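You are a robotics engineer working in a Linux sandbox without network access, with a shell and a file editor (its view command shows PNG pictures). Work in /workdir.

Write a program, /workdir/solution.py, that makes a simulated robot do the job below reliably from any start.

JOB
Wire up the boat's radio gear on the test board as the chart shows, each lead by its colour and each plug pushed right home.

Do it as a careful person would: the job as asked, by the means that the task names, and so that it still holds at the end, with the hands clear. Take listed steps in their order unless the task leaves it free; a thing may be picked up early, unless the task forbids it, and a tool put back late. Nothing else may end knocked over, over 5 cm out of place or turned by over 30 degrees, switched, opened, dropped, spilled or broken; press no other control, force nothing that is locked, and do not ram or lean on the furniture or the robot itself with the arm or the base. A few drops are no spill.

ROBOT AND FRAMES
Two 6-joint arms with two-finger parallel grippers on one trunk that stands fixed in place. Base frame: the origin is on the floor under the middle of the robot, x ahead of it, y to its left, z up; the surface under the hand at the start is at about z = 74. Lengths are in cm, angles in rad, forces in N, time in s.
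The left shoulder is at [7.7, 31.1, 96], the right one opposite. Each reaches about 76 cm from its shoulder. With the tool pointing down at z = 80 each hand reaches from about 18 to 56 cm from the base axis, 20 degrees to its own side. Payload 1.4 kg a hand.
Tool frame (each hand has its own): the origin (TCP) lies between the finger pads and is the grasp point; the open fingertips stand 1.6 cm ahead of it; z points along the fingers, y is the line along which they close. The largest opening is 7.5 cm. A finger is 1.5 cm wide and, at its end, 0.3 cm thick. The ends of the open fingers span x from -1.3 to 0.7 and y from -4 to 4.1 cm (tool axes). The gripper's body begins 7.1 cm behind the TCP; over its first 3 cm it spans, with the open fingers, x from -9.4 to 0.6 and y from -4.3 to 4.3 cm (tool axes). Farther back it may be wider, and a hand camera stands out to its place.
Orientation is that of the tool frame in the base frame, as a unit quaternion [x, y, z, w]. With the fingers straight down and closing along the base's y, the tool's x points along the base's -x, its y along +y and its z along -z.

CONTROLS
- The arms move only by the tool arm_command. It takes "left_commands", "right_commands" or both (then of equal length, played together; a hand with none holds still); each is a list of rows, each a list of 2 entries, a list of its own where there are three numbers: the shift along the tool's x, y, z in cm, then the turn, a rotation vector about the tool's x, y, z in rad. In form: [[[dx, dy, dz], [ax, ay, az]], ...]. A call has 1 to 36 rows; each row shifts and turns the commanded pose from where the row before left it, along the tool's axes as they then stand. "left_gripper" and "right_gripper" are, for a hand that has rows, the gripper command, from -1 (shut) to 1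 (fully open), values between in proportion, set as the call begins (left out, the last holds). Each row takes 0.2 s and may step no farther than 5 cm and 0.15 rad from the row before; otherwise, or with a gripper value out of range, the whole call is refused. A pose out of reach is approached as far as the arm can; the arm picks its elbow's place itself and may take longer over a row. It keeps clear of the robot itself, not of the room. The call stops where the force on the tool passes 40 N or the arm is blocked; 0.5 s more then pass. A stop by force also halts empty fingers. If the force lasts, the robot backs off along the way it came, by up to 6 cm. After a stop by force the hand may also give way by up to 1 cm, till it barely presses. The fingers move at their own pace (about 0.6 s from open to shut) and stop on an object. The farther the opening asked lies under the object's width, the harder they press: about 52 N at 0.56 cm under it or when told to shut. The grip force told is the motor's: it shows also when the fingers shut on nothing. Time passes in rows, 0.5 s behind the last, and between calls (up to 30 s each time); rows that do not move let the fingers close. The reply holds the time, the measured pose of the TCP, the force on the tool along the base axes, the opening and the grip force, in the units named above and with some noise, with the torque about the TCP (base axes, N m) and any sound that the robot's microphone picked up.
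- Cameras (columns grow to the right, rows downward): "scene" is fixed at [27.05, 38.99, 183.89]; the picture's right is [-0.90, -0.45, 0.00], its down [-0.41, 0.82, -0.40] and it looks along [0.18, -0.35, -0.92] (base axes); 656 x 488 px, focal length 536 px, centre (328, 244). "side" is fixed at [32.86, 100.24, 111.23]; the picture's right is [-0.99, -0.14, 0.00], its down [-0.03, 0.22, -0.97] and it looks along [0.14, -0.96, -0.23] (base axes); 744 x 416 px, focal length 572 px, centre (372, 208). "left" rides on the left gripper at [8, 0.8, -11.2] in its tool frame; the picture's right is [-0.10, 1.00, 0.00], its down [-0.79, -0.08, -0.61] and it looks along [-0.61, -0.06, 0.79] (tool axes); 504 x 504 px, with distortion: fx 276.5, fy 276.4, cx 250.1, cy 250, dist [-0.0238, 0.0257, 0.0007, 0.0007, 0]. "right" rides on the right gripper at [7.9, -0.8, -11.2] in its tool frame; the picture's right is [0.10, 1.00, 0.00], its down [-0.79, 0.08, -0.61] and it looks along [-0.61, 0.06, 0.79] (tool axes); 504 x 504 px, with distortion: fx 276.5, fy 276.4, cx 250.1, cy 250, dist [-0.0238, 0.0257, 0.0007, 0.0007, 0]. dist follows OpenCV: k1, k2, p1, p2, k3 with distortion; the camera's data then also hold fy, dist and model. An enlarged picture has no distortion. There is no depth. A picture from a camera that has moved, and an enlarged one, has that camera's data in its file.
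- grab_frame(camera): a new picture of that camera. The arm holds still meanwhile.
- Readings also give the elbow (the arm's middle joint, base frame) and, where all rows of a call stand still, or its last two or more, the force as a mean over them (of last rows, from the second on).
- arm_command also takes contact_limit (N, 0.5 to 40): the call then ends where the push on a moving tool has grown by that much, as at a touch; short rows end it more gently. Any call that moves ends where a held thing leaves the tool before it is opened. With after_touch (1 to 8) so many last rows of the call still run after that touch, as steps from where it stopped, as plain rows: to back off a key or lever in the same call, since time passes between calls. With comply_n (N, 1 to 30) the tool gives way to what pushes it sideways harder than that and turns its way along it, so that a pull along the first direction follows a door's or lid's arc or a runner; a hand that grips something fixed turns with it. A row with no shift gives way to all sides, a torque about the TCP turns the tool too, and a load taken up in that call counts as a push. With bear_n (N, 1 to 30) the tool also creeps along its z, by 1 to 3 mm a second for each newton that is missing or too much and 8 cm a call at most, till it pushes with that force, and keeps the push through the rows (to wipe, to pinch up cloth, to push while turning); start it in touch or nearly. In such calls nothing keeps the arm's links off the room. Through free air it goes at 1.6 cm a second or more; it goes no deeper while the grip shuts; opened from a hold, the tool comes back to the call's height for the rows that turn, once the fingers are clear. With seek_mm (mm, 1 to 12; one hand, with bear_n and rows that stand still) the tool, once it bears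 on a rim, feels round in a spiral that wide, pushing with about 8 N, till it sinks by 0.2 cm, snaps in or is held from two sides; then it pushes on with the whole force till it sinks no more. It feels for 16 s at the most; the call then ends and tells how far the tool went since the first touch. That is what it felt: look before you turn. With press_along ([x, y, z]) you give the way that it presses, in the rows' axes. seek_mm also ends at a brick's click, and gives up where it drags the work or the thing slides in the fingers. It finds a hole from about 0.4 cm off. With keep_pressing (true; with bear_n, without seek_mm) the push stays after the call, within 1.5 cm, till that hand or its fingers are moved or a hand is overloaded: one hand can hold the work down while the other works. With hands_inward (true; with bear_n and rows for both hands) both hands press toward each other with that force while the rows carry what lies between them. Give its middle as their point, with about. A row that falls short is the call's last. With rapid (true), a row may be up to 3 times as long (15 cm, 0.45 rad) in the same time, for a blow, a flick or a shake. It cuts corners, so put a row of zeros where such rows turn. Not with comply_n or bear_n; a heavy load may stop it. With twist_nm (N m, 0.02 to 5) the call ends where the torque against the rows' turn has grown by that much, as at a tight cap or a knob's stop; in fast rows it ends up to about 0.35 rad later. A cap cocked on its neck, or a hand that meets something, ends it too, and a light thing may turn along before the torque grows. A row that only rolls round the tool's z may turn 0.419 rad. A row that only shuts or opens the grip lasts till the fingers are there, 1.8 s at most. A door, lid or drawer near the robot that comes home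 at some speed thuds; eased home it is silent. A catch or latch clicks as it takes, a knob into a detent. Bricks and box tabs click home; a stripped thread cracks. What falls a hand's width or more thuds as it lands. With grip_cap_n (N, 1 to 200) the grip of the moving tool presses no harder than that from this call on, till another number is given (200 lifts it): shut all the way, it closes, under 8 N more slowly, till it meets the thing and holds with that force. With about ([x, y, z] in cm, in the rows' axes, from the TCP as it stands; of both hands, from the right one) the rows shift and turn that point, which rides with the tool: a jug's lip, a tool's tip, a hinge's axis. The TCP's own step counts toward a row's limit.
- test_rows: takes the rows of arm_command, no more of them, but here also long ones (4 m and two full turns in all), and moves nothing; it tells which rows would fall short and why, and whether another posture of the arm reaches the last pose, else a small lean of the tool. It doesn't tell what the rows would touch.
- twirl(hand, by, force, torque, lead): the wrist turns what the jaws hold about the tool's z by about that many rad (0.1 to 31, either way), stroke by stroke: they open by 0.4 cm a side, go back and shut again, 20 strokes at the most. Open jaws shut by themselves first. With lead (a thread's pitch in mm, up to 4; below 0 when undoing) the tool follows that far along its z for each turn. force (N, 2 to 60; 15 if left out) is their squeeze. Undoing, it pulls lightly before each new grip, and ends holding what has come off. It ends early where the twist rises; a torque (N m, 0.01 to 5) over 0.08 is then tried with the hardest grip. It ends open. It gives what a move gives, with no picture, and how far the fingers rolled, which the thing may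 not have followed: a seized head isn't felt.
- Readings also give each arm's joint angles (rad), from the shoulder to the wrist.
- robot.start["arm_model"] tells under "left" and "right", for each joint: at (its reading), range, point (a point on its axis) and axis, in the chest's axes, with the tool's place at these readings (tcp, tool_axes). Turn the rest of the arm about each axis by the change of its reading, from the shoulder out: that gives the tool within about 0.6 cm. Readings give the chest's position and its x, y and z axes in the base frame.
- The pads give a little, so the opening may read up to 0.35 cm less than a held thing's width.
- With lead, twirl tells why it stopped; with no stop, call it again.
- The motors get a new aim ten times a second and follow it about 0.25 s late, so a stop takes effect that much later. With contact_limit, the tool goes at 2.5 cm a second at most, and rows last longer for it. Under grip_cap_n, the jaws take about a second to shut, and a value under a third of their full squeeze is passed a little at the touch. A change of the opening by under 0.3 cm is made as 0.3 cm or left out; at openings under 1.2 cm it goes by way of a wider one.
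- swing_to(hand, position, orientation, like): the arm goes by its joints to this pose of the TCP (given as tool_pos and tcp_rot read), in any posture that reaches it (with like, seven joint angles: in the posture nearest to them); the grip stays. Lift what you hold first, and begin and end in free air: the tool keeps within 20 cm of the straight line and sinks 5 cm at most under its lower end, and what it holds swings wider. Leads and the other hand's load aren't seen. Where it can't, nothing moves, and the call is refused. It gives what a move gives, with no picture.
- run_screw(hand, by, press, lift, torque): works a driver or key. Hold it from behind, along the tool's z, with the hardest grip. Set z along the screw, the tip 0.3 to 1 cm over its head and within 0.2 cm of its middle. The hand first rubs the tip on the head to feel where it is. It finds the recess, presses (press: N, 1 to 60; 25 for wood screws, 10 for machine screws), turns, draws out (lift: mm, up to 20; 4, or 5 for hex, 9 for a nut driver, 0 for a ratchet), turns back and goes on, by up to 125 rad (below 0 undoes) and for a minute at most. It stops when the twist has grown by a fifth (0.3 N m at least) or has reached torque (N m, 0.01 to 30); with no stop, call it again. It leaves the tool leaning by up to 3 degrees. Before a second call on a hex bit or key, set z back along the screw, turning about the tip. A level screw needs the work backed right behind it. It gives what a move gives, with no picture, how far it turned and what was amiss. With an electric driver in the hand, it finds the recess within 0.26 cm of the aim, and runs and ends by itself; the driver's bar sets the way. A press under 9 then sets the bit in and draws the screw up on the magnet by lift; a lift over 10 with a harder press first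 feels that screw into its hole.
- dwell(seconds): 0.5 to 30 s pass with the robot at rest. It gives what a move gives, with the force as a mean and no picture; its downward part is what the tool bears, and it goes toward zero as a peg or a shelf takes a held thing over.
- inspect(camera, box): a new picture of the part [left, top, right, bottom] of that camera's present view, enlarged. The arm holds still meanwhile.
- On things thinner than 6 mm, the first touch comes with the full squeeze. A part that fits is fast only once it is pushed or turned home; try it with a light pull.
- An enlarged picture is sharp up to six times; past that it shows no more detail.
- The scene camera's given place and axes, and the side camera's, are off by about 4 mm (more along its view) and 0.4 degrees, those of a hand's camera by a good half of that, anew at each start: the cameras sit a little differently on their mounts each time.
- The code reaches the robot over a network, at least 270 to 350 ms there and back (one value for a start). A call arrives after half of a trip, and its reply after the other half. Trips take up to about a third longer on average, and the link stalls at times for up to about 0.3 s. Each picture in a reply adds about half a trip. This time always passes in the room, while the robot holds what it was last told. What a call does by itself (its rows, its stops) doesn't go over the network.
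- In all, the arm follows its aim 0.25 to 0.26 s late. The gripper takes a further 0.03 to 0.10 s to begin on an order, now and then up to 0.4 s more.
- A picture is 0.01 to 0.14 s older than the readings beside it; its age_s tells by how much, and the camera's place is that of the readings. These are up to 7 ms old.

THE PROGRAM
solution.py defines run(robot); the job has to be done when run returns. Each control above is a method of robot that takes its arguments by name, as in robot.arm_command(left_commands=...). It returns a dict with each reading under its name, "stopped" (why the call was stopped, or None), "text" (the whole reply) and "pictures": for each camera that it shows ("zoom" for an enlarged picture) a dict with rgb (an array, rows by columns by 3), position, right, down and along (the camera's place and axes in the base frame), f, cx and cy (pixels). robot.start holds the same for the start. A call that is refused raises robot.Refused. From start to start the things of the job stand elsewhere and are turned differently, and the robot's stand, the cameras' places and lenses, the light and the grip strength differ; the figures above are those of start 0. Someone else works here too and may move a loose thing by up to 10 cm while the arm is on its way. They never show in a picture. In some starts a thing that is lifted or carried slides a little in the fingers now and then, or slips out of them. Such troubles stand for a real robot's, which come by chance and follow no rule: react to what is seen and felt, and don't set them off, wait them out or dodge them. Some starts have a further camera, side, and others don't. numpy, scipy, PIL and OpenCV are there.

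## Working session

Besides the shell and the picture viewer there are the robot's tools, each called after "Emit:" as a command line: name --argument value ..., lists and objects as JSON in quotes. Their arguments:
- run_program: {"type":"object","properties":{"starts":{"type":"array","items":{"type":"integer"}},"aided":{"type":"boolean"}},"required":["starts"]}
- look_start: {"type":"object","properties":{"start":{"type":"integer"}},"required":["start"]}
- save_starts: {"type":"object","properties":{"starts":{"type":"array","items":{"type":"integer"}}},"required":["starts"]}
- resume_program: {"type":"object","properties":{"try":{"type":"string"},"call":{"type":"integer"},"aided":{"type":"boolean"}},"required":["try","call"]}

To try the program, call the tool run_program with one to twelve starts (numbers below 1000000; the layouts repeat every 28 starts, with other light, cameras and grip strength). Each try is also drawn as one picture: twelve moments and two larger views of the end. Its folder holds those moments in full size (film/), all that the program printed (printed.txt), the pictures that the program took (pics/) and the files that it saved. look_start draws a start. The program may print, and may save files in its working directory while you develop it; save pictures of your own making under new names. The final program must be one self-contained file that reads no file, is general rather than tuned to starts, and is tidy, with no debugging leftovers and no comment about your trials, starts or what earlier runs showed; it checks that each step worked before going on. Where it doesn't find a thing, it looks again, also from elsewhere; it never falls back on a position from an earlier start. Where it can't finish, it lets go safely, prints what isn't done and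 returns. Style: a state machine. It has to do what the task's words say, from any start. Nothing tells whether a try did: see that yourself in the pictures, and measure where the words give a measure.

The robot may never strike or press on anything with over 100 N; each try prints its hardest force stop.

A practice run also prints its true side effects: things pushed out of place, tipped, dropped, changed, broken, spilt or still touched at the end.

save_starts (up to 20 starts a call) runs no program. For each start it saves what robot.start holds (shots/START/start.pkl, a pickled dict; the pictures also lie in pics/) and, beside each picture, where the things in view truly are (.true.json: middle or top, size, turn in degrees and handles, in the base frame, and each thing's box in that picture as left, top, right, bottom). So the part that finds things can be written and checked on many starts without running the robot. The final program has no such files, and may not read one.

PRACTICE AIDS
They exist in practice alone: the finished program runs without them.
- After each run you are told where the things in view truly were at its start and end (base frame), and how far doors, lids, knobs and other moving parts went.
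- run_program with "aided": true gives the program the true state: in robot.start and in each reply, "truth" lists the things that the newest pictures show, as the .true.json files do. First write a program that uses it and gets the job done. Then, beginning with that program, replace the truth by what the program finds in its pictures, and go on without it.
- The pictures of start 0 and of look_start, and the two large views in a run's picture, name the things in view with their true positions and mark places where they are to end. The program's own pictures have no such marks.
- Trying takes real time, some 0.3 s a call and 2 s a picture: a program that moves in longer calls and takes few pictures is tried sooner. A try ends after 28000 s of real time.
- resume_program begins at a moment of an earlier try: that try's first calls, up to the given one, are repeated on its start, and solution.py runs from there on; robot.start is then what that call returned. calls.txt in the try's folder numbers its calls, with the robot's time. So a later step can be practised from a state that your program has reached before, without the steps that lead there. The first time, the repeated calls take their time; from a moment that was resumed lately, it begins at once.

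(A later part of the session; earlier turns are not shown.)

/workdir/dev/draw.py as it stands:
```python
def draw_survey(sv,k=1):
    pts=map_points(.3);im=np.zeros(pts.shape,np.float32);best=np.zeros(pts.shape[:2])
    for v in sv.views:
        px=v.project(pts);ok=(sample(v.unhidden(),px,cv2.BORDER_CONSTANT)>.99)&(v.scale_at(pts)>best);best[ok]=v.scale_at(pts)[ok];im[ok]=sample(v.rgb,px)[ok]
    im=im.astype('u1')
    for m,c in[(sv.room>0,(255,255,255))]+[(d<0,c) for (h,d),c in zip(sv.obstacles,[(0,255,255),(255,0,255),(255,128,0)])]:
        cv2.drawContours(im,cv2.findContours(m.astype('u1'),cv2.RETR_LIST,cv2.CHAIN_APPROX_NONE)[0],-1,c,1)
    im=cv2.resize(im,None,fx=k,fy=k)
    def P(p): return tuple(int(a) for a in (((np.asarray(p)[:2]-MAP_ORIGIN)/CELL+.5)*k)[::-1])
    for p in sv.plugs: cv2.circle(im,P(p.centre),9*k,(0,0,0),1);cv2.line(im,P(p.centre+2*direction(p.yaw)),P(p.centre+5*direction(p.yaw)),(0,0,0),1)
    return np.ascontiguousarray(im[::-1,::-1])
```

View /workdir/v/m.png

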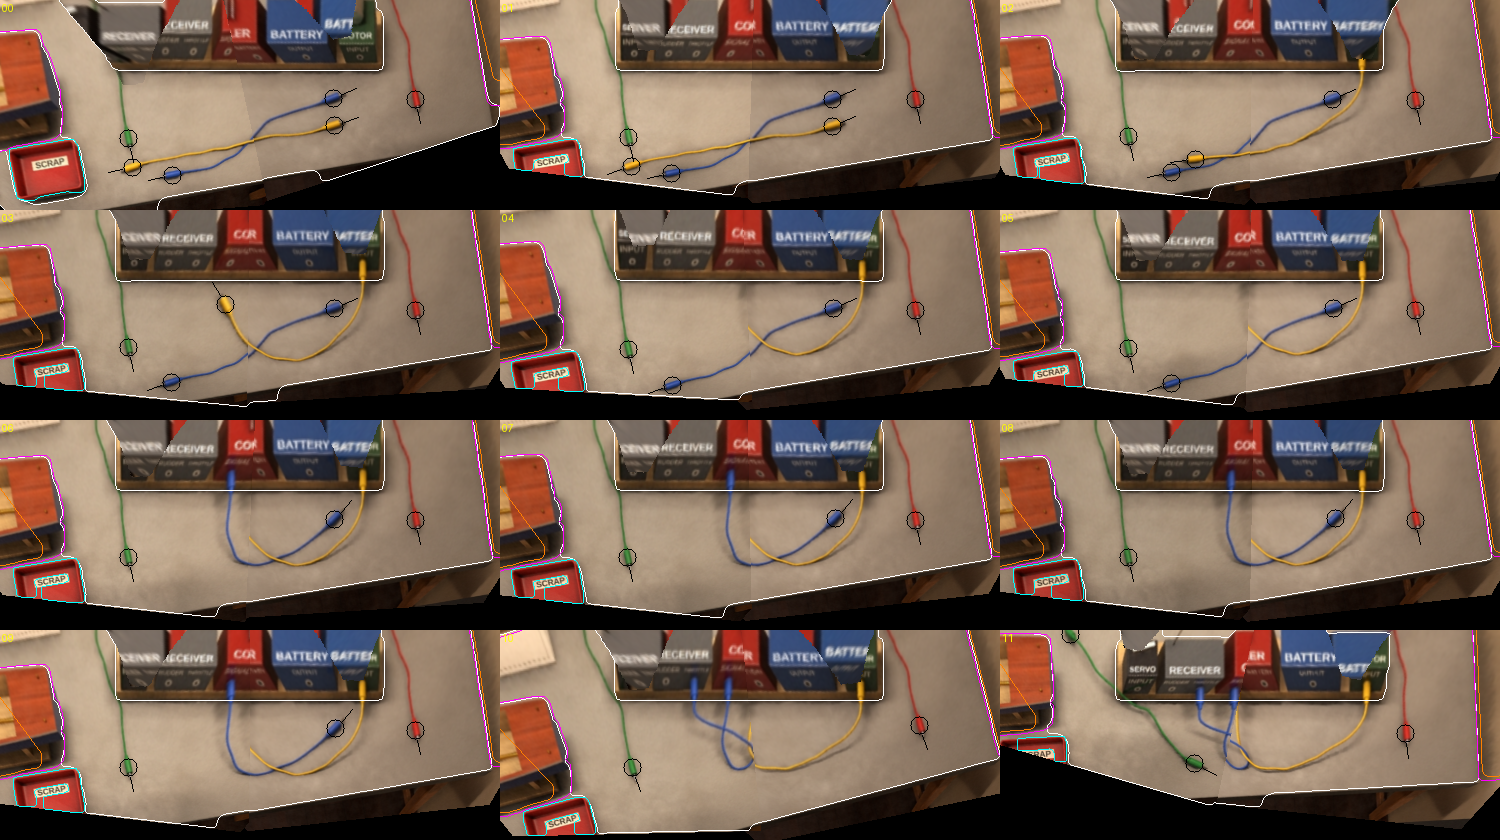

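```bash
cd /workdir; ls; wc -l src/*.py dev/*.py; cat build.sh; cat dev/wrap.py
```

```text
__pycache__
build.sh
dev
pics
runs
shots
solution.py
src
start0
v
   183 src/a_geometry.py
   561 src/b_vision.py
   161 src/c_arms.py
   280 src/d_plan.py
   372 src/e_job.py
    26 dev/arm0.py
    53 dev/base.py
    12 dev/col1.py
    17 dev/data.py
    11 dev/draw.py
    12 dev/fits.py
    18 dev/ik.py
    26 dev/ins1.py
    11 dev/ins2.py
    37 dev/ins3.py
    47 dev/ins4.py
    20 dev/ins5.py
    16 dev/kin.py
    22 dev/layouts.py
    10 dev/maps.py
    28 dev/plan1.py
    47 dev/replay.py
    17 dev/t1.py
    27 dev/t2.py
    19 dev/t3.py
    17 dev/t4.py
     6 dev/t5.py
    20 dev/tile.py
    74 dev/vis0.py
    26 dev/vis1.py
    63 dev/vis2.py
    63 dev/wrap.py
     9 dev/x_capture.py
     7 dev/x_gr.py
  2318 total
#!/bin/bash
# build.sh [final] | [RESUME_PKL]
cd /workdir
if [ "$1" = final ]; then cat src/*.py | grep -v '# dev$' > solution.py
else (cat src/*.py; echo "DEV_RESUME='$1'; DEV_FULL=${FULL:-False}; DEV_PEEK=${PEEK:-False}"; cat dev/draw.py dev/wrap.py $EXTRA) > solution.py; fi
python -m py_compile solution.py


# ======================= dev only =======================
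import pickle as _pk, time as _tm, traceback as _tb
np.set_printoptions(precision=2, suppress=True, linewidth=220)
_LOG = []; _OUT = open('dev.txt', 'w'); _T0 = _tm.time(); _NS = [0]
class _P(_pk.Pickler):
    def persistent_id(s, o): return o.__name__ if isinstance(o, type) and globals().get(o.__name__) is o and o.__module__ == __name__ else None
    def reducer_override(s, o):
        if type(o).__module__ == __name__ and not isinstance(o, type): return object.__new__, (type(o),), o.__dict__
        return NotImplemented
class U(_pk.Unpickler):
    def persistent_load(s, n): return globals()[n]
def dev(*a):
    print(len(_LOG), *[('%.2f' % x if isinstance(x, (float, np.floating)) else x) for x in a], file=_OUT, flush=True)
def dev_state(job, state):
    dev('==', state.__name__, 'real %.0f' % (_tm.time() - _T0), 't', job.rig.reply.get('time_s'))
    if state.__name__ in ('look_over', 'choose', 'line_up'):
        r = job.rig.robot; job.rig.robot = None; sv = job.survey
        if state.__name__ == 'look_over' and sv: job.survey = True
        if state.__name__ == 'look_over' or DEV_FULL: _P(open('state%d.pkl' % len(_LOG), 'wb')).dump((job, state.__name__))
        job.rig.robot = r; job.survey = sv
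def dev_survey(job):
    from PIL import Image
    Image.fromarray(draw_survey(job.survey)).save('map%02d.png' % _NS[0]); _NS[0] += 1
    b = job.rig.board
    dev('board', b[:2, 3], np.degrees(rotation_of(b)[2]), 'skews', *[np.r_[a.skew[:3, 3], np.degrees(rotation_of(a.skew))] for a in job.rig.arms])
    dev('plugs', *['%s(%.1f,%.1f,%.0f|%.2f)' % (p.colour[0], *p.centre[:2], np.degrees(p.yaw), p.score) for p in job.survey.plugs], 'seated', list(job.seated))
def dev_task(t):
    g = t.grip
    dev('TASK', t.piece.colour, t.piece.centre[:2], np.degrees(t.piece.yaw).round(), g.arm.side, np.degrees([g.pitch, g.roll, g.twist]), g.backward, g.opening, 'cost', t.cost, 'socket', t.socket, t.spot and ('spot', t.spot.centre[:2], round(np.degrees(t.spot.yaw))), t.summit, t.by_cord)
def dev_peek(job):
    if not DEV_PEEK: return
    for c in ('scene', 'side'):
        if c in job.rig.robot.start['pictures']:
            r = job.rig.robot.grab_frame(camera=c)
            dev('peek', *['%s%s%.0f' % (t['name'][0], apply(inverse(job.rig.board), t['centre']), t['yaw'] + 90) for t in r.get('truth', []) if t['name'] == job.task.piece.colour + ' plug'])
class _Robot:
    def __init__(s, r): s.r = r; s.start = r.start; s.Refused = r.Refused
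    def __getattr__(s, n):
        def f(**k):
            try: r = getattr(s.r, n)(**k)
            except s.Refused as e: dev('REFUSED', n, e); raise
            _LOG.append((n, k, dict(r)))
            if r.get('stopped'): dev('STOPPED', n, r['stopped'])
            if r.get('heard'): dev('heard', r['heard'])
            return r
        return f
_print = print
def print(*a, **k):
    _print(*a, **k)
    if 'file' not in k: _print(len(_LOG), '!!', *a, file=_OUT, flush=True)
def run(robot):
    r = _Robot(robot)
    try:
        if DEV_RESUME:
            job, st = U(open(DEV_RESUME, 'rb')).load(); job.rig.robot = r
            for k, v in vars(Job.__new__(Job)).items(): job.__dict__.setdefault(k, v)
            job.run(getattr(job, st))
        else: Job(r).run()
    except Exception: dev(_tb.format_exc()); _print(_tb.format_exc()[-600:])
    dev('END real %.0f' % (_tm.time() - _T0))
    _pk.dump([('start', {}, dict(robot.start))] + _LOG, open('log.pkl', 'wb'))
```

```bash
cd /workdir; cat src/a_geometry.py src/c_arms.py
```

```text
"""Wires the radio gear on the test board: finds the board and the leads with the hand
cameras, takes each plug, and pushes it home while the other hand holds the board down."""
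from dataclasses import dataclass, replace
from itertools import product

import cv2
import numpy as np
from scipy import ndimage
from scipy.optimize import least_squares
from scipy.spatial.transform import Rotation

# ---------------------------------------------------------------------------- the things
# Board frame: origin on the table under the middle of the socket face, x into the board,
# y to the left, z up. Lengths are in cm, angles in rad, forces in N.
TABLE_HEIGHT = 74.0
BOARD_BOXES = np.array([              # least and greatest corner
    [0, -26.5, 0.3, 10.0, 26.5, 2.1],     # wooden base
    [0, 20.85, 2.1, 7.5, 25.7, 7.05],     # servo
    [0, 9.7, 2.1, 6.6, 19.4, 6.6],        # receiver
    [0, -6.6, 2.1, 7.5, 8.1, 7.0],        # controller
    [0, -18.05, 2.1, 7.0, -8.1, 6.8],     # battery
    [0, -25.75, 2.1, 7.5, -19.8, 6.5]])   # motor
BOARD_FITTINGS = np.array([
    [5.0, 21.0, 7.0, 7.5, 25.5, 8.3],     # servo horn
    [4.7, 10.5, 6.6, 6.3, 13.5, 12.5],    # aerial
    [4.0, -3.0, 7.0, 7.5, 4.5, 8.2],      # cooling fins
    [3.2, -24.2, 6.5, 10.0, -21.4, 9.4]])  # motor can
SOCKET_HEIGHT = 3.7
RING_RADIUS = 0.611
CHART = {                             # each lead's two sockets, by their y
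    'yellow': (0.75, -22.8),              # controller MOTOR, motor INPUT
    'blue': (12.0, 5.75),                 # receiver THROTTLE, controller SIGNAL
    'green': (23.25, 17.0),               # servo INPUT, receiver RUDDER
    'red': (-4.25, -13.1)}                # controller BATTERY, battery OUTPUT
PIN_LENGTH = {'yellow': 1.0, 'blue': 1.4, 'green': 1.4, 'red': 1.0}
CORD_LENGTH = {'yellow': 37.0, 'blue': 32.0, 'green': 32.0, 'red': 32.0}
BODY_LENGTH, BODY_RADIUS, RELIEF_LENGTH, CORD_RADIUS = 2.7, 0.6, 0.9, 0.19

# Colours as (log brightness, log red/green, log blue/green), relative to the table's.
LEAD_SHADES = {'yellow': (0.25, -1.1), 'blue': (-0.5, 0.8), 'green': (-0.7, -0.45),
               'red': (1.25, -0.03)}
BOARD_SHADES = np.array([             # each box's sides, each box's top, then the table
    [-0.92, 0.23, -0.37], [-1.3, 0.02, -0.02], [-1.0, 0, 0], [-1.1, 0.6, -0.05],
    [-1.14, -0.16, 0.33], [-1.27, -0.13, -0.15],
    [-0.6, 0.19, -0.29], [-0.6, 0, 0.03], [-0.27, -0.04, 0.07], [-0.66, 0.85, -0.09],
    [-0.54, -0.49, 0.59], [-0.8, -0.28, -0.25], [-0.25, 0, 0]])
SHADE_WEIGHTS = np.array([0.35, 1, 1])

# ---------------------------------------------------------------------------- the robot
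SIDES = {'left': 1, 'right': -1}
JOINT_MIN = np.array([-2.583, -1.536, 0.035, -1.536, 0.035, -2.059])
JOINT_MAX = np.array([3.019, 2.059, 3.054, 1.536, 3.107, 2.059])
JOINT_STIFFNESS = np.array([8000, 8000, 8000, 1000, 1000, 1000.0])      # N cm / rad
UPPER_ARM, FOREARM, FOREARM_BEND = 26.4, 25.224, np.arctan2(6, 24.5)
FULL_OPENING = 7.5
FINGER_HEEL = np.array([0.7, 0, 1.6])     # lowest corner of the fingers when they lean forward
FINGER_SECTIONS = [(1.6, -0.8, 0.3), (-1, -2.7, 0.95), (-3, -4.2, 1.8),      # z, front x,
                   (-5.3, -6.8, 2.6), (-7, -9.4, 2.6)]                       # thickness
SKEW_PIVOT = np.array([0, 0, -5.0])       # the readings' angular error turns about here

EX, EY, UP = np.eye(3)
rad = np.radians


# ---------------------------------------------------------------------------- geometry
def unit(v):
    return v / np.maximum(np.linalg.norm(v, axis=-1, keepdims=True), 1e-9)


def wrap(angle):
    return (angle + np.pi) % (2 * np.pi) - np.pi


def direction(yaw, rise=0.0):
    return np.array([np.cos(yaw) * np.cos(rise), np.sin(yaw) * np.cos(rise), np.sin(rise)])


def frame(origin=(0, 0, 0), axes=np.eye(3)):
    pose = np.eye(4)
    pose[:3, :3], pose[:3, 3] = axes, origin
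    return pose


def turned(rotation_vector):
    return frame(axes=cv2.Rodrigues(np.asarray(rotation_vector, float))[0])


def inverse(pose):
    return frame(-pose[:3, 3] @ pose[:3, :3], pose[:3, :3].T)


def apply(pose, points):
    return np.asarray(points, float) @ pose[:3, :3].T + pose[:3, 3]


def rotation_of(pose):
    return Rotation.from_matrix(pose[:3, :3]).as_rotvec()


def on_table(x, y, yaw):
    return frame([x, y, TABLE_HEIGHT]) @ turned(UP * yaw)


def hand_pose(point, yaw, pitch, roll=0.0, tool_point=(0, 0, 0)):
    """The fingers point down, lean forward by pitch and sideways by roll, head along yaw,
    and have tool_point at point."""
    return (frame(point) @ turned(UP * yaw) @ turned(EX * roll) @ turned(EY * (np.pi - pitch))
            @ frame(-np.asarray(tool_point, float)))


def between(start, end, share):
    """The pose part of the way along the straight line from start to end."""
    pose = start @ turned(share * rotation_of(inverse(start) @ end))
    pose[:3, 3] = (1 - share) * start[:3, 3] + share * end[:3, 3]
    return pose


def robust(errors):
    """Residuals for least squares in which outliers count little."""
    return np.sign(errors) * np.sqrt(np.log1p(errors ** 2))


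def best_fit(residuals, start, scale=1.0):
    """Least squares from a start, for unknowns that may be off by about `scale`."""
    start = np.asarray(start, float)
    step = least_squares(lambda step: residuals(start + step * scale), np.zeros(len(start))).x
    return start + step * scale


# ---------------------------------------------------------------------------- kinematics
def tool_pose(side, joints):
    sign = SIDES[side]
    out = direction(-sign * joints[0])
    across = np.cross(UP, out)

    def link(angle):
        return np.sin(angle) * out + np.cos(angle) * UP

    last = link(joints[1:4].sum())
    wrist = (np.array([6, 30 * sign, 96]) + 2 * out + UPPER_ARM * link(joints[1])
             + FOREARM * link(joints[1] + joints[2] - FOREARM_BEND) + 7.4 * last)
    z = np.sin(joints[4]) * last - sign * np.cos(joints[4]) * across
    level = np.cross(across, last)
    x = np.cos(joints[5]) * level - sign * np.sin(joints[5]) * np.cross(z, level)
    return frame(wrist + 4.4 * x + 16.63 * z, np.stack([x, np.cross(z, x), z], 1))


def joints_for(side, pose):
    """Joint angles for a tool pose; beyond the arm's length they fall outside their range."""
    sign = SIDES[side]
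    x, z = pose[:3, 0], pose[:3, 2]
    wrist = pose[:3, 3] - 4.4 * x - 16.63 * z - [6, 30 * sign, 96]
    bearing = np.arctan2(wrist[1], wrist[0])
    out = direction(bearing)
    across = np.array([-out[1], out[0], 0])
    last = unit(z - (z @ across) * across)
    ahead, high = (wrist - 7.4 * last) @ out - 2, (wrist - 7.4 * last)[2]
    cosine = (ahead ** 2 + high ** 2 - UPPER_ARM ** 2 - FOREARM ** 2) / (2 * UPPER_ARM * FOREARM)
    bend = np.arccos(np.clip(cosine, -1, 1))
    shoulder = np.arctan2(ahead, high) - np.arctan2(FOREARM * np.sin(bend),
                                                    UPPER_ARM + FOREARM * np.cos(bend))
    elbow = bend + FOREARM_BEND
    tilt = np.arctan2(last @ out, last[2]) % (2 * np.pi) - shoulder - elbow
    level = last[2] * out - (last @ out) * UP
    roll = np.arctan2(np.linalg.det([level, x, z]), level @ x)
    return np.array([-sign * bearing, shoulder, elbow, tilt,
                     np.arccos(np.clip(-sign * (z @ across), -1, 1)), -sign * roll])


def joint_margin(joints):
    """How far the joints are from their limits and the elbow from being straight."""
    return min((joints - JOINT_MIN).min(), (JOINT_MAX - joints).min(),
               (joints[2] - FOREARM_BEND - 0.2) / 2)


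def deflection(side, joints, tool_point, force):
    """How far the soft joints have to be aimed beyond their place to exert a force."""
    place = apply(tool_pose(side, joints), tool_point)
    torques = [(apply(tool_pose(side, joints + 1e-5 * axis), tool_point) - place) @ force / 1e-5
               for axis in np.eye(6)]
    return np.array(torques) / JOINT_STIFFNESS


# ---------------------------------------------------------------------------- the arms
class Setback(Exception):
    """A step did not work; the job lets go, looks again and goes on."""


class Arm:
    """One arm. Poses are in the board's frame and corrected for the error of the readings."""

    def __init__(self, rig, side):
        self.rig, self.side = rig, side
        self.skew = np.eye(4)                 # from the hand as read to the hand as it is
        self.aim = self.joints
        self.opening = FULL_OPENING
        self.white = None
        self.camera_shifts = [np.zeros(3)]    # estimates of the camera's place on its mount
        self.camera_mount = inverse(self.reading) @ self.camera_of(rig.reply['pictures'][side])
        self.lens = rig.reply['pictures'][side]

    @staticmethod
    def camera_of(picture):
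        return frame(picture['position'],
                     np.stack([picture['right'], picture['down'], picture['along']], 1))

    @property
    def joints(self):
        return np.delete(np.array(self.rig.reply[self.side + '_joint angles'], float), 2)

    @property
    def reading(self):
        return frame(self.rig.reply[self.side + '_tool_pos'],
                     Rotation.from_quat(self.rig.reply[self.side + '_tcp_rot']).as_matrix())

    @property
    def pose(self):
        return inverse(self.rig.board) @ self.reading @ self.skew

    @property
    def width(self):
        return self.rig.reply[self.side + '_grip_width']

    def solve(self, pose):
        return joints_for(self.side, self.rig.board @ pose @ inverse(self.skew))

    def margin(self, *poses):
        return min(joint_margin(self.solve(pose)) for pose in poses)

    def lag_at(self, pose):
        """What to add to the aim to make up for falling short of this pose."""
        return np.clip(self.solve(pose) - joints_for(self.side, self.reading), -0.1, 0.1)

    def push(self, pose, tool_point, force):
        return deflection(self.side, self.solve(pose), tool_point, self.rig.board[:3, :3] @ force)

    def swing(self, pose):
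        """Goes by the joints through free air."""
        joints = np.clip(self.solve(pose), JOINT_MIN + 0.03, JOINT_MAX - 0.03)
        goal = tool_pose(self.side, joints)
        self.rig.call('swing_to', hand=self.side, position=goal[:3, 3].tolist(),
                      orientation=Rotation.from_matrix(goal[:3, :3]).as_quat().tolist(),
                      like=np.insert(joints, 2, 0).tolist())
        self.aim = joints

    def track(self, poses, step=3.0, lag=0.0):
        """Aims, row by row, along straight lines from the present aim through the poses;
        step is the rows' length, for all lines or for each."""
        last = inverse(self.rig.board) @ tool_pose(self.side, self.aim - lag) @ self.skew
        aims = []
        for pose, length in zip(poses, np.broadcast_to(step, len(poses))):
            move = inverse(last) @ pose
            count = int(max(np.linalg.norm(move[:3, 3]), np.linalg.norm(rotation_of(move)) * 25)
                        / length) + 1
            aims += [np.clip(self.solve(between(last, pose, (row + 1) / count)) + lag,
                             JOINT_MIN + 0.01, JOINT_MAX - 0.01) for row in range(count)]
            last = pose
        return aims

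    def move(self, *poses, step=3.0, lag=0.0, rest=2):
        aims = self.track(poses, step, lag)
        self.rig.play({self: aims + aims[-1:] * rest})

    def set_opening(self, opening):
        self.opening = opening
        self.rig.play({self: [self.aim] * 4})

    def look(self, point=None, radius=None):
        """A picture from the hand's camera: all of it, or what lies round a point."""
        if point is None:
            picture = self.rig.call('grab_frame', camera=self.side)['pictures'][self.side]
        else:
            local = apply(inverse(self.pose @ self.camera_mount), point)
            half = min(self.lens['f'] * radius / np.linalg.norm(local), 240)
            size = np.array(self.lens['rgb'].shape[1::-1])
            middle = np.clip([self.lens['cx'], self.lens['cy']]
                             + self.lens['f'] * local[:2] / max(local[2], 1), half, size - half)
            box = np.r_[middle - half, middle + half].round().astype(int).tolist()
            picture = self.rig.call('inspect', camera=self.side, box=box)['pictures']['zoom']
        if self.white is None:
            self.white = table_shade(picture['rgb'])
        mount = inverse(self.reading) @ self.camera_of(picture)
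        view = View(picture, mount, self.pose, self.width, self.white)
        shift = camera_shift(view) if point is not None and self.width > 2 else None
        dev('camera shift', shift) if self.width > 2 else 0  # dev
        if shift is not None and np.linalg.norm(shift) < 0.55:
            self.camera_shifts.append(shift)
        view.mount = frame(np.median(self.camera_shifts, 0)) @ mount
        return view

    def believe(self, pose):
        """Takes the hand to be at this pose."""
        self.skew = inverse(self.reading) @ self.rig.board @ pose


class Rig:
    """The robot: its newest readings, both arms, and where the board stands before it."""

    def __init__(self, robot):
        self.robot, self.reply = robot, robot.start
        self.heard = ''
        self.board = on_table(50, -5, 0)      # a first guess, to aim the cameras by
        self.arms = [Arm(self, side) for side in SIDES]

    def other(self, arm):
        return self.arms[arm is self.arms[0]]

    def call(self, control, **arguments):
        try:
            reply = getattr(self.robot, control)(**arguments)
        except self.robot.Refused as refusal:
            raise Setback(f'{control} was refused: {refusal}') from refusal
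        self.heard += str(reply.get('heard') or '')
        if 'left_tool_pos' in reply:
            self.reply = reply
        if reply.get('stopped'):
            for arm in self.arms:
                arm.aim = arm.joints
            raise Setback(f'{control} stopped: {reply["stopped"]}')
        return reply

    def play(self, tracks):
        """Plays equally long lists of joint aims, one for each moving arm."""
        rows = {arm: [] for arm in tracks}
        poses = {arm: [tool_pose(arm.side, aim) for aim in [arm.aim] + aims]
                 for arm, aims in tracks.items()}
        for index in range(len(next(iter(tracks.values())))):
            pairs = {arm: path[index:index + 2] for arm, path in poses.items()}
            moves = [inverse(start) @ end for start, end in pairs.values()]
            count = int(max(max(np.linalg.norm(move[:3, 3]) / 4.8,
                                np.linalg.norm(rotation_of(move)) / 0.145) for move in moves)) + 1
            for (arm, pair), part in product(pairs.items(), range(count)):
                move = inverse(between(*pair, part / count)) @ between(*pair, (part + 1) / count)
                rows[arm].append([move[:3, 3].tolist(), rotation_of(move).tolist()])
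        for arm, aims in tracks.items():
            arm.aim = aims[-1]
        for first in range(0, len(next(iter(rows.values()))), 36):
            arguments = {}
            for arm in tracks:
                arguments[arm.side + '_commands'] = rows[arm][first:first + 36]
                arguments[arm.side + '_gripper'] = 2 * arm.opening / FULL_OPENING - 1
            self.call('arm_command', **arguments)
```

```bash
cd /workdir; cat src/d_plan.py
```

```text
# ---------------------------------------------------------------------------- planning
HOVER = 4.5           # the hand looks at a plug from this far above its grip
CARRY_HEIGHT = 9.5
DRAW_HEIGHT = 28.0    # a plug lifted this high draws the other end of its lead
DRAW_REACH = 15.0     # to this far before it
GATE_GAP = 5.0        # the hand looks at the board with the pin this far from it
RUN_UP_GAP = 2.6      # the pin is lined up in runs from this far before the socket
READY_GAP = 0.7       # to this far


def lifted(pose, height):
    return frame(UP * height) @ pose


def shortfall(value, wanted):
    return np.maximum(0.0, 1 - value / wanted) ** 2


def hand_spheres(opening):
    """Centres and radii that cover the fingers, the gripper, its camera and the wrist."""
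    spheres = [[x, sign * (opening / 2 + thick), z, 0] for z, front, thick in FINGER_SECTIONS
               for x in (front, (front + 0.7) / 2, 0.7) for sign in (1, -1)]
    spheres += [[x, y, -8.2, 1.1] for x in (-8.4, -4.4, -0.4) for y in (-3.4, 0, 3.4)]
    spheres += [[8, y, -11.2, 1.8] for y in (-0.8, 0.8)]
    spheres += [[-4.4, 0, z, 4.5] for z in (-13, -18, -23)]
    return np.array(spheres)


def room_for_hand(survey, pose, opening):
    spheres = hand_spheres(opening)
    return survey.clearance(apply(pose, spheres[:, :3]), spheres[:, 3])


@dataclass
class Grip:
    """A way to take something that lies on the table, the fingers' heels beside it."""
    arm: Arm
    pitch: float
    roll: float = 0.0
    twist: float = 0.0        # of the hand against the plug; the shutting fingers take it out
    backward: bool = False    # the hand heads toward the cord, not toward the pin
    opening: float = 3.2
    cost: float = 0.0

    def heading(self, yaw):
        return wrap(yaw + np.pi * self.backward)

    def pose(self, centre, yaw):
        """The hand's pose for a plug with this centre and yaw."""
        depth = (BODY_RADIUS - 0.8 * abs(np.sin(self.roll))) / np.cos(self.roll)
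        behind = 1 - 1.2 * self.pitch if self.backward else 0.7
        return (frame(centre) @ turned(UP * self.heading(yaw)) @ turned(EX * self.roll)
                @ hand_pose([-behind, 0, -depth], 0, self.pitch, tool_point=FINGER_HEEL))

    def onto(self, plug):
        return self.pose(plug.centre, plug.yaw + self.twist)


@dataclass
class Task:
    """To take a plug or a piece of its cord, and put it into a socket or down on a spot."""
    piece: Plug
    grip: Grip
    cost: float
    socket: float = None
    spot: Plug = None
    summit: np.ndarray = None     # where it is lifted to on the way, to draw the lead out
    by_cord: bool = False


def in_the_way(survey, plug, opening):
    """How much other leads, or the table's edge, are where the fingers come down."""
    across = apply(frame(plug.centre) @ turned(UP * plug.yaw),
                   [[x, y, 0] for x in np.arange(-1.2, 0.7, 0.2)
                    for y in np.arange(-opening / 2 - 0.4, opening / 2 + 0.5, 0.2)])
    return (12 * sum(look_up(cord, across).mean() for colour, cord in survey.cords.items()
                     if colour != plug.colour) + 2 * np.mean(look_up(survey.room, across) < 0))


def grips_for(survey, plug, arm, backward, pitches, rolls):
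    """The ways in which this arm can take this plug, the best first."""
    grips = []
    crowding = {opening: in_the_way(survey, plug, opening) for opening in (3.2, 2.4)}
    for pitch, roll, twist in product(pitches, rolls, (0, 12, -12, 24, -24)):
        for opening in (3.2, 2.4)[:1 + (abs(twist) < 20)]:
            grip = Grip(arm, rad(pitch), rad(roll), rad(twist), backward, opening)
            pose = grip.onto(plug)
            margin = arm.margin(pose, lifted(pose, CARRY_HEIGHT))
            if margin < 0.07:
                break
            room = room_for_hand(survey, pose, opening)
            if room > 0:
                grip.cost = (abs(pitch - pitches[0]) / 25 + (roll / 12) ** 2 + (twist / 20) ** 2
                             + (3.2 - opening) + 3 * shortfall(margin, 0.3)
                             + 4 * shortfall(room, 1.5) + crowding[opening])
                grips.append(grip)
    return sorted(grips, key=lambda grip: grip.cost)


def socket_point(socket):
    return np.array([0, socket, SOCKET_HEIGHT])


def holding_pose(survey, arm, socket):
    """Where the shut fingers of this arm best press the board down while the other hand
    pushes at this socket: on a module's flat top, as upright as the arm's length allows."""
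    shoulder = apply(inverse(arm.rig.board), [6, 30 * SIDES[arm.side], 96])
    options = []
    for box in BOARD_BOXES[1:]:
        for y, pitch in product(np.linspace(box[1] + 2.2, box[4] - 2.2, 4), range(20, 66, 5)):
            apart = (y - socket) * SIDES[arm.side]
            spot = np.array([1.8, y, box[5]])
            pose = hand_pose(spot, np.arctan2(*(spot - shoulder)[1::-1]), rad(pitch),
                             tool_point=FINGER_HEEL)
            if apart > 16 and arm.margin(pose, lifted(pose, 9)) > 0.12:
                room = room_for_hand(survey, lifted(pose, 1.5), 0)
                options.append((abs(apart - 22) / 6 + pitch / 20 + 5 * shortfall(room, 1.2), pose))
    return min(options, key=lambda option: option[0])[1] if options else None


def plugging_cost(survey, arm, pitch, socket):
    """How awkward it is for this arm to push a plug into this socket; infinite if it cannot."""
    seat = Grip(arm, pitch).pose(socket_point(socket) - EX * BODY_LENGTH / 2, 0)
    pushing = arm.solve(seat) + arm.push(seat, FINGER_HEEL, 24 * EX)
    margin = min(arm.margin(seat, frame([-GATE_GAP - 2, 0, 6]) @ seat), joint_margin(pushing) + 0.1)
    if margin < 0.1 or holding_pose(survey, arm.rig.other(arm), socket) is None:
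        return np.inf
    return 3 * shortfall(margin, 0.3) + 2 * (arm.solve(seat)[4] - np.pi / 2) ** 2


def route(grip, start, spot, summit=None):
    """The hand's poses on the way from where it took a piece to above a spot."""
    first, last = grip.heading(start.yaw + grip.twist), grip.heading(spot.yaw)
    origin, goal = start.centre + UP * CARRY_HEIGHT, spot.centre + UP * 6
    poses = [grip.pose(origin, first + np.pi * grip.backward)]
    lean, delay = 0.0, 1
    if summit is not None:
        origin, first, lean, delay = summit, 0.0, rad(28) - grip.pitch, 3
    for share in np.linspace(0, 1, 7):
        centre = origin + (goal - origin) * [share ** delay, share, share]
        poses.append(grip.pose(centre, first + share * (last - first) + np.pi * grip.backward)
                     @ turned(-EY * lean * (1 - share)))
    return poses


class Lead:
    """What can be done next with one lead."""

    def __init__(self, survey, rig, colour):
        self.survey, self.rig, self.colour = survey, rig, colour
        self.free = [socket for socket in CHART[colour] if socket not in survey.seated]
        self.seated = [seated_plug(colour, socket) for socket in CHART[colour]
                       if socket in survey.seated]
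        self.plugs = [plug for plug in survey.plugs if plug.colour == colour]
        self.clutter = survey.clutter(colour)
        self.socket_costs = {(arm, pitch, socket): plugging_cost(survey, arm, rad(pitch), socket)
                             for arm, pitch, socket in product(rig.arms, (35, 42), self.free)}

    def mate(self, plug):
        """The plug at the other end of the cord, if it shows."""
        return next((other for other in self.seated + self.plugs
                     if np.linalg.norm(other.centre - plug.centre) > 2.7), None)

    def summit(self, plug):
        """Where to lift a plug to if the other end of its lead lies far back beside the
        board, so that it is drawn out in front; else None."""
        if self.seated or plug.centre[0] > 0:
            return None
        cord, mate = self.survey.trace_cord(plug), self.mate(plug)
        if (mate.centre if mate else cord[-1])[0] < -2.5:
            return None
        lanes = cord[np.argmin(abs(cord[:, 0])), 1] + np.arange(-6, 6.1, 0.5)
        xs = np.arange(-14, 5)
        room = look_up(self.survey.room, np.stack(np.meshgrid(xs, lanes), -1)).min(1)
        y = lanes[np.argmin(5 * shortfall(room, 5) + np.linspace(-0.6, 0.6, len(lanes)) ** 2)]
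        xs = np.arange(-24, -18.9, 0.5)
        over_table = look_up(self.survey.room, np.c_[xs, np.full(len(xs), y)]) > 0.5
        return np.array([xs[over_table | (xs == xs[-1])][0], y, DRAW_HEIGHT])

    def plugging_tasks(self, plug):
        """The ways to take a plug as it lies and put it into a free socket."""
        mate = self.mate(plug)
        if not self.seated and (plug.centre[0] > 0 or self.summit(plug) is not None):
            return
        for arm in self.rig.arms:
            grips = grips_for(self.survey, plug, arm, False, (35, 42), (0, 7, -7, 14, -14))
            for pitch, socket in product((35, 42), self.free):
                grip = next((grip for grip in grips if grip.pitch == rad(pitch)), None)
                if grip and np.isfinite(self.socket_costs[arm, pitch, socket]):
                    cost = grip.cost + self.socket_costs[arm, pitch, socket]
                    if mate and not self.seated:
                        span = np.linalg.norm(mate.centre - socket_point(socket))
                        cost += min(1.5, max(0, CORD_LENGTH[self.colour] - span) / 8)
                    yield Task(plug, grip, cost, socket)

    def open_places(self):
        """Places where a plug would lie in the open, and how crowded each is."""
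        places = map_points(BODY_RADIUS)[::7, ::7].reshape(-1, 3)
        room, clutter = look_up(self.survey.room, places), look_up(self.clutter, places)
        crowding = 8 * shortfall(room, 6) + 8 * shortfall(clutter, 3.5)
        for socket in self.survey.seated:
            crowding += 8 * shortfall(np.hypot((places[:, 0] + 8).clip(None, 0),
                                               places[:, 1] - socket), 4)
        kept = (places[:, 0] < -5) & (room > 3) & (crowding < 6)
        return places[kept], crowding[kept]

    def retaking_cost(self, spot):
        """How awkward it would be to plug from this spot."""
        costs = [np.inf]
        for arm in self.rig.arms:
            pose = Grip(arm, rad(35)).onto(spot)
            margin = arm.margin(pose)
            if margin > 0.07:
                costs.append(3 * shortfall(margin, 0.45)
                             + 4 * shortfall(room_for_hand(self.survey, pose, 3.2), 2.5)
                             + min(self.socket_costs[arm, 35, socket] for socket in self.free))
        return min(costs)

    def laying_task(self, plug, grip, mate, summit=None):
        """The best way to lay a plug, taken with this grip, where it is easy to take again:
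        in the open, and with the cord neither taut nor in a heap."""
        places, crowding = self.open_places()
        yaws = rad(np.arange(-180, 180, 12))[:, None]
        turns = grip.heading(yaws) - grip.heading(plug.yaw + grip.twist)
        axes = np.stack([np.cos(yaws), np.sin(yaws)], -1)
        costs = (crowding + 0.1 * turns ** 2
                 + 2 * shortfall(look_up(self.clutter, places[:, :2] + 2 * axes).clip(0), 1.5)
                 + 2 * shortfall(look_up(self.survey.room, places[:, :2] - 7 * axes).clip(0), 2))
        if mate:
            chords = places[:, :2] - 2.25 * axes - mate.tail[:2]
            leaving = wrap(np.arctan2(chords[..., 1], chords[..., 0]) - mate.yaw - np.pi)
            before = wrap(np.arctan2(*(plug.tail - mate.tail)[1::-1]) - mate.yaw - np.pi)
            curl = before + wrap(plug.yaw + grip.twist - before - mate.yaw - np.pi)
            bends = abs(np.array([leaving, curl + turns - leaving]))
            slack = (CORD_LENGTH[self.colour] - np.linalg.norm(chords, axis=-1)
                     - 4.5 * (bends - np.sin(bends.clip(0, np.pi))).sum(0))
            costs = costs + ((slack - 4) / 9) ** 2 + 99 * (slack < 2)
            costs += 8 * shortfall(np.linalg.norm((places - mate.centre)[:, :2], axis=1), 9)
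        else:
            costs = costs + np.linalg.norm(places - plug.centre, axis=1) / 5
        best = None
        for index in np.argsort(costs, None)[:2500]:
            turn, place = np.unravel_index(index, costs.shape)
            spot, cost = Plug(self.colour, places[place], yaws[turn, 0]), costs[turn, place]
            if cost > (best.cost - grip.cost if best else 20):
                break
            pose = grip.pose(spot.centre, spot.yaw)
            if grip.arm.margin(pose) > 0.08:
                cost += (grip.cost + self.retaking_cost(spot)
                         + 4 * shortfall(room_for_hand(self.survey, pose, 3.2), 2))
                if (cost < (best.cost if best else np.inf)
                        and grip.arm.margin(*route(grip, plug, spot, summit)) > 0.03):
                    best = Task(plug, grip, cost, spot=spot, summit=summit)
        return best

    def laying_tasks(self, plug):
        """The ways to take a plug from either end and lay it out anew."""
        summit, mate = self.summit(plug), self.mate(plug)
        if summit is not None:
            mate = Plug(self.colour, (summit + EX * DRAW_REACH) * [1, 1, 0], 0)
        elif not self.seated and plug.centre[0] > 0 and mate:
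            return
        for arm, backward in product(self.rig.arms, (False, True)):
            grips = grips_for(self.survey, plug, arm, backward, (20, 10, 35),
                              (0, 7, -7, 14, -14, 21, -21))
            task = grips and self.laying_task(plug, grips[0], mate, summit)
            if task:
                yield task

    def next_task(self, fair_cost):
        """Plugging if it costs no more than is fair, else whatever helps most."""
        tasks = [task for plug in self.plugs for task in self.plugging_tasks(plug)]
        if min([task.cost for task in tasks], default=np.inf) > fair_cost:
            for plug in self.plugs:
                for task in self.laying_tasks(plug):
                    task.cost = fair_cost + task.cost / 3
                    tasks.append(task)
        return min(tasks, key=lambda task: task.cost, default=None)
```

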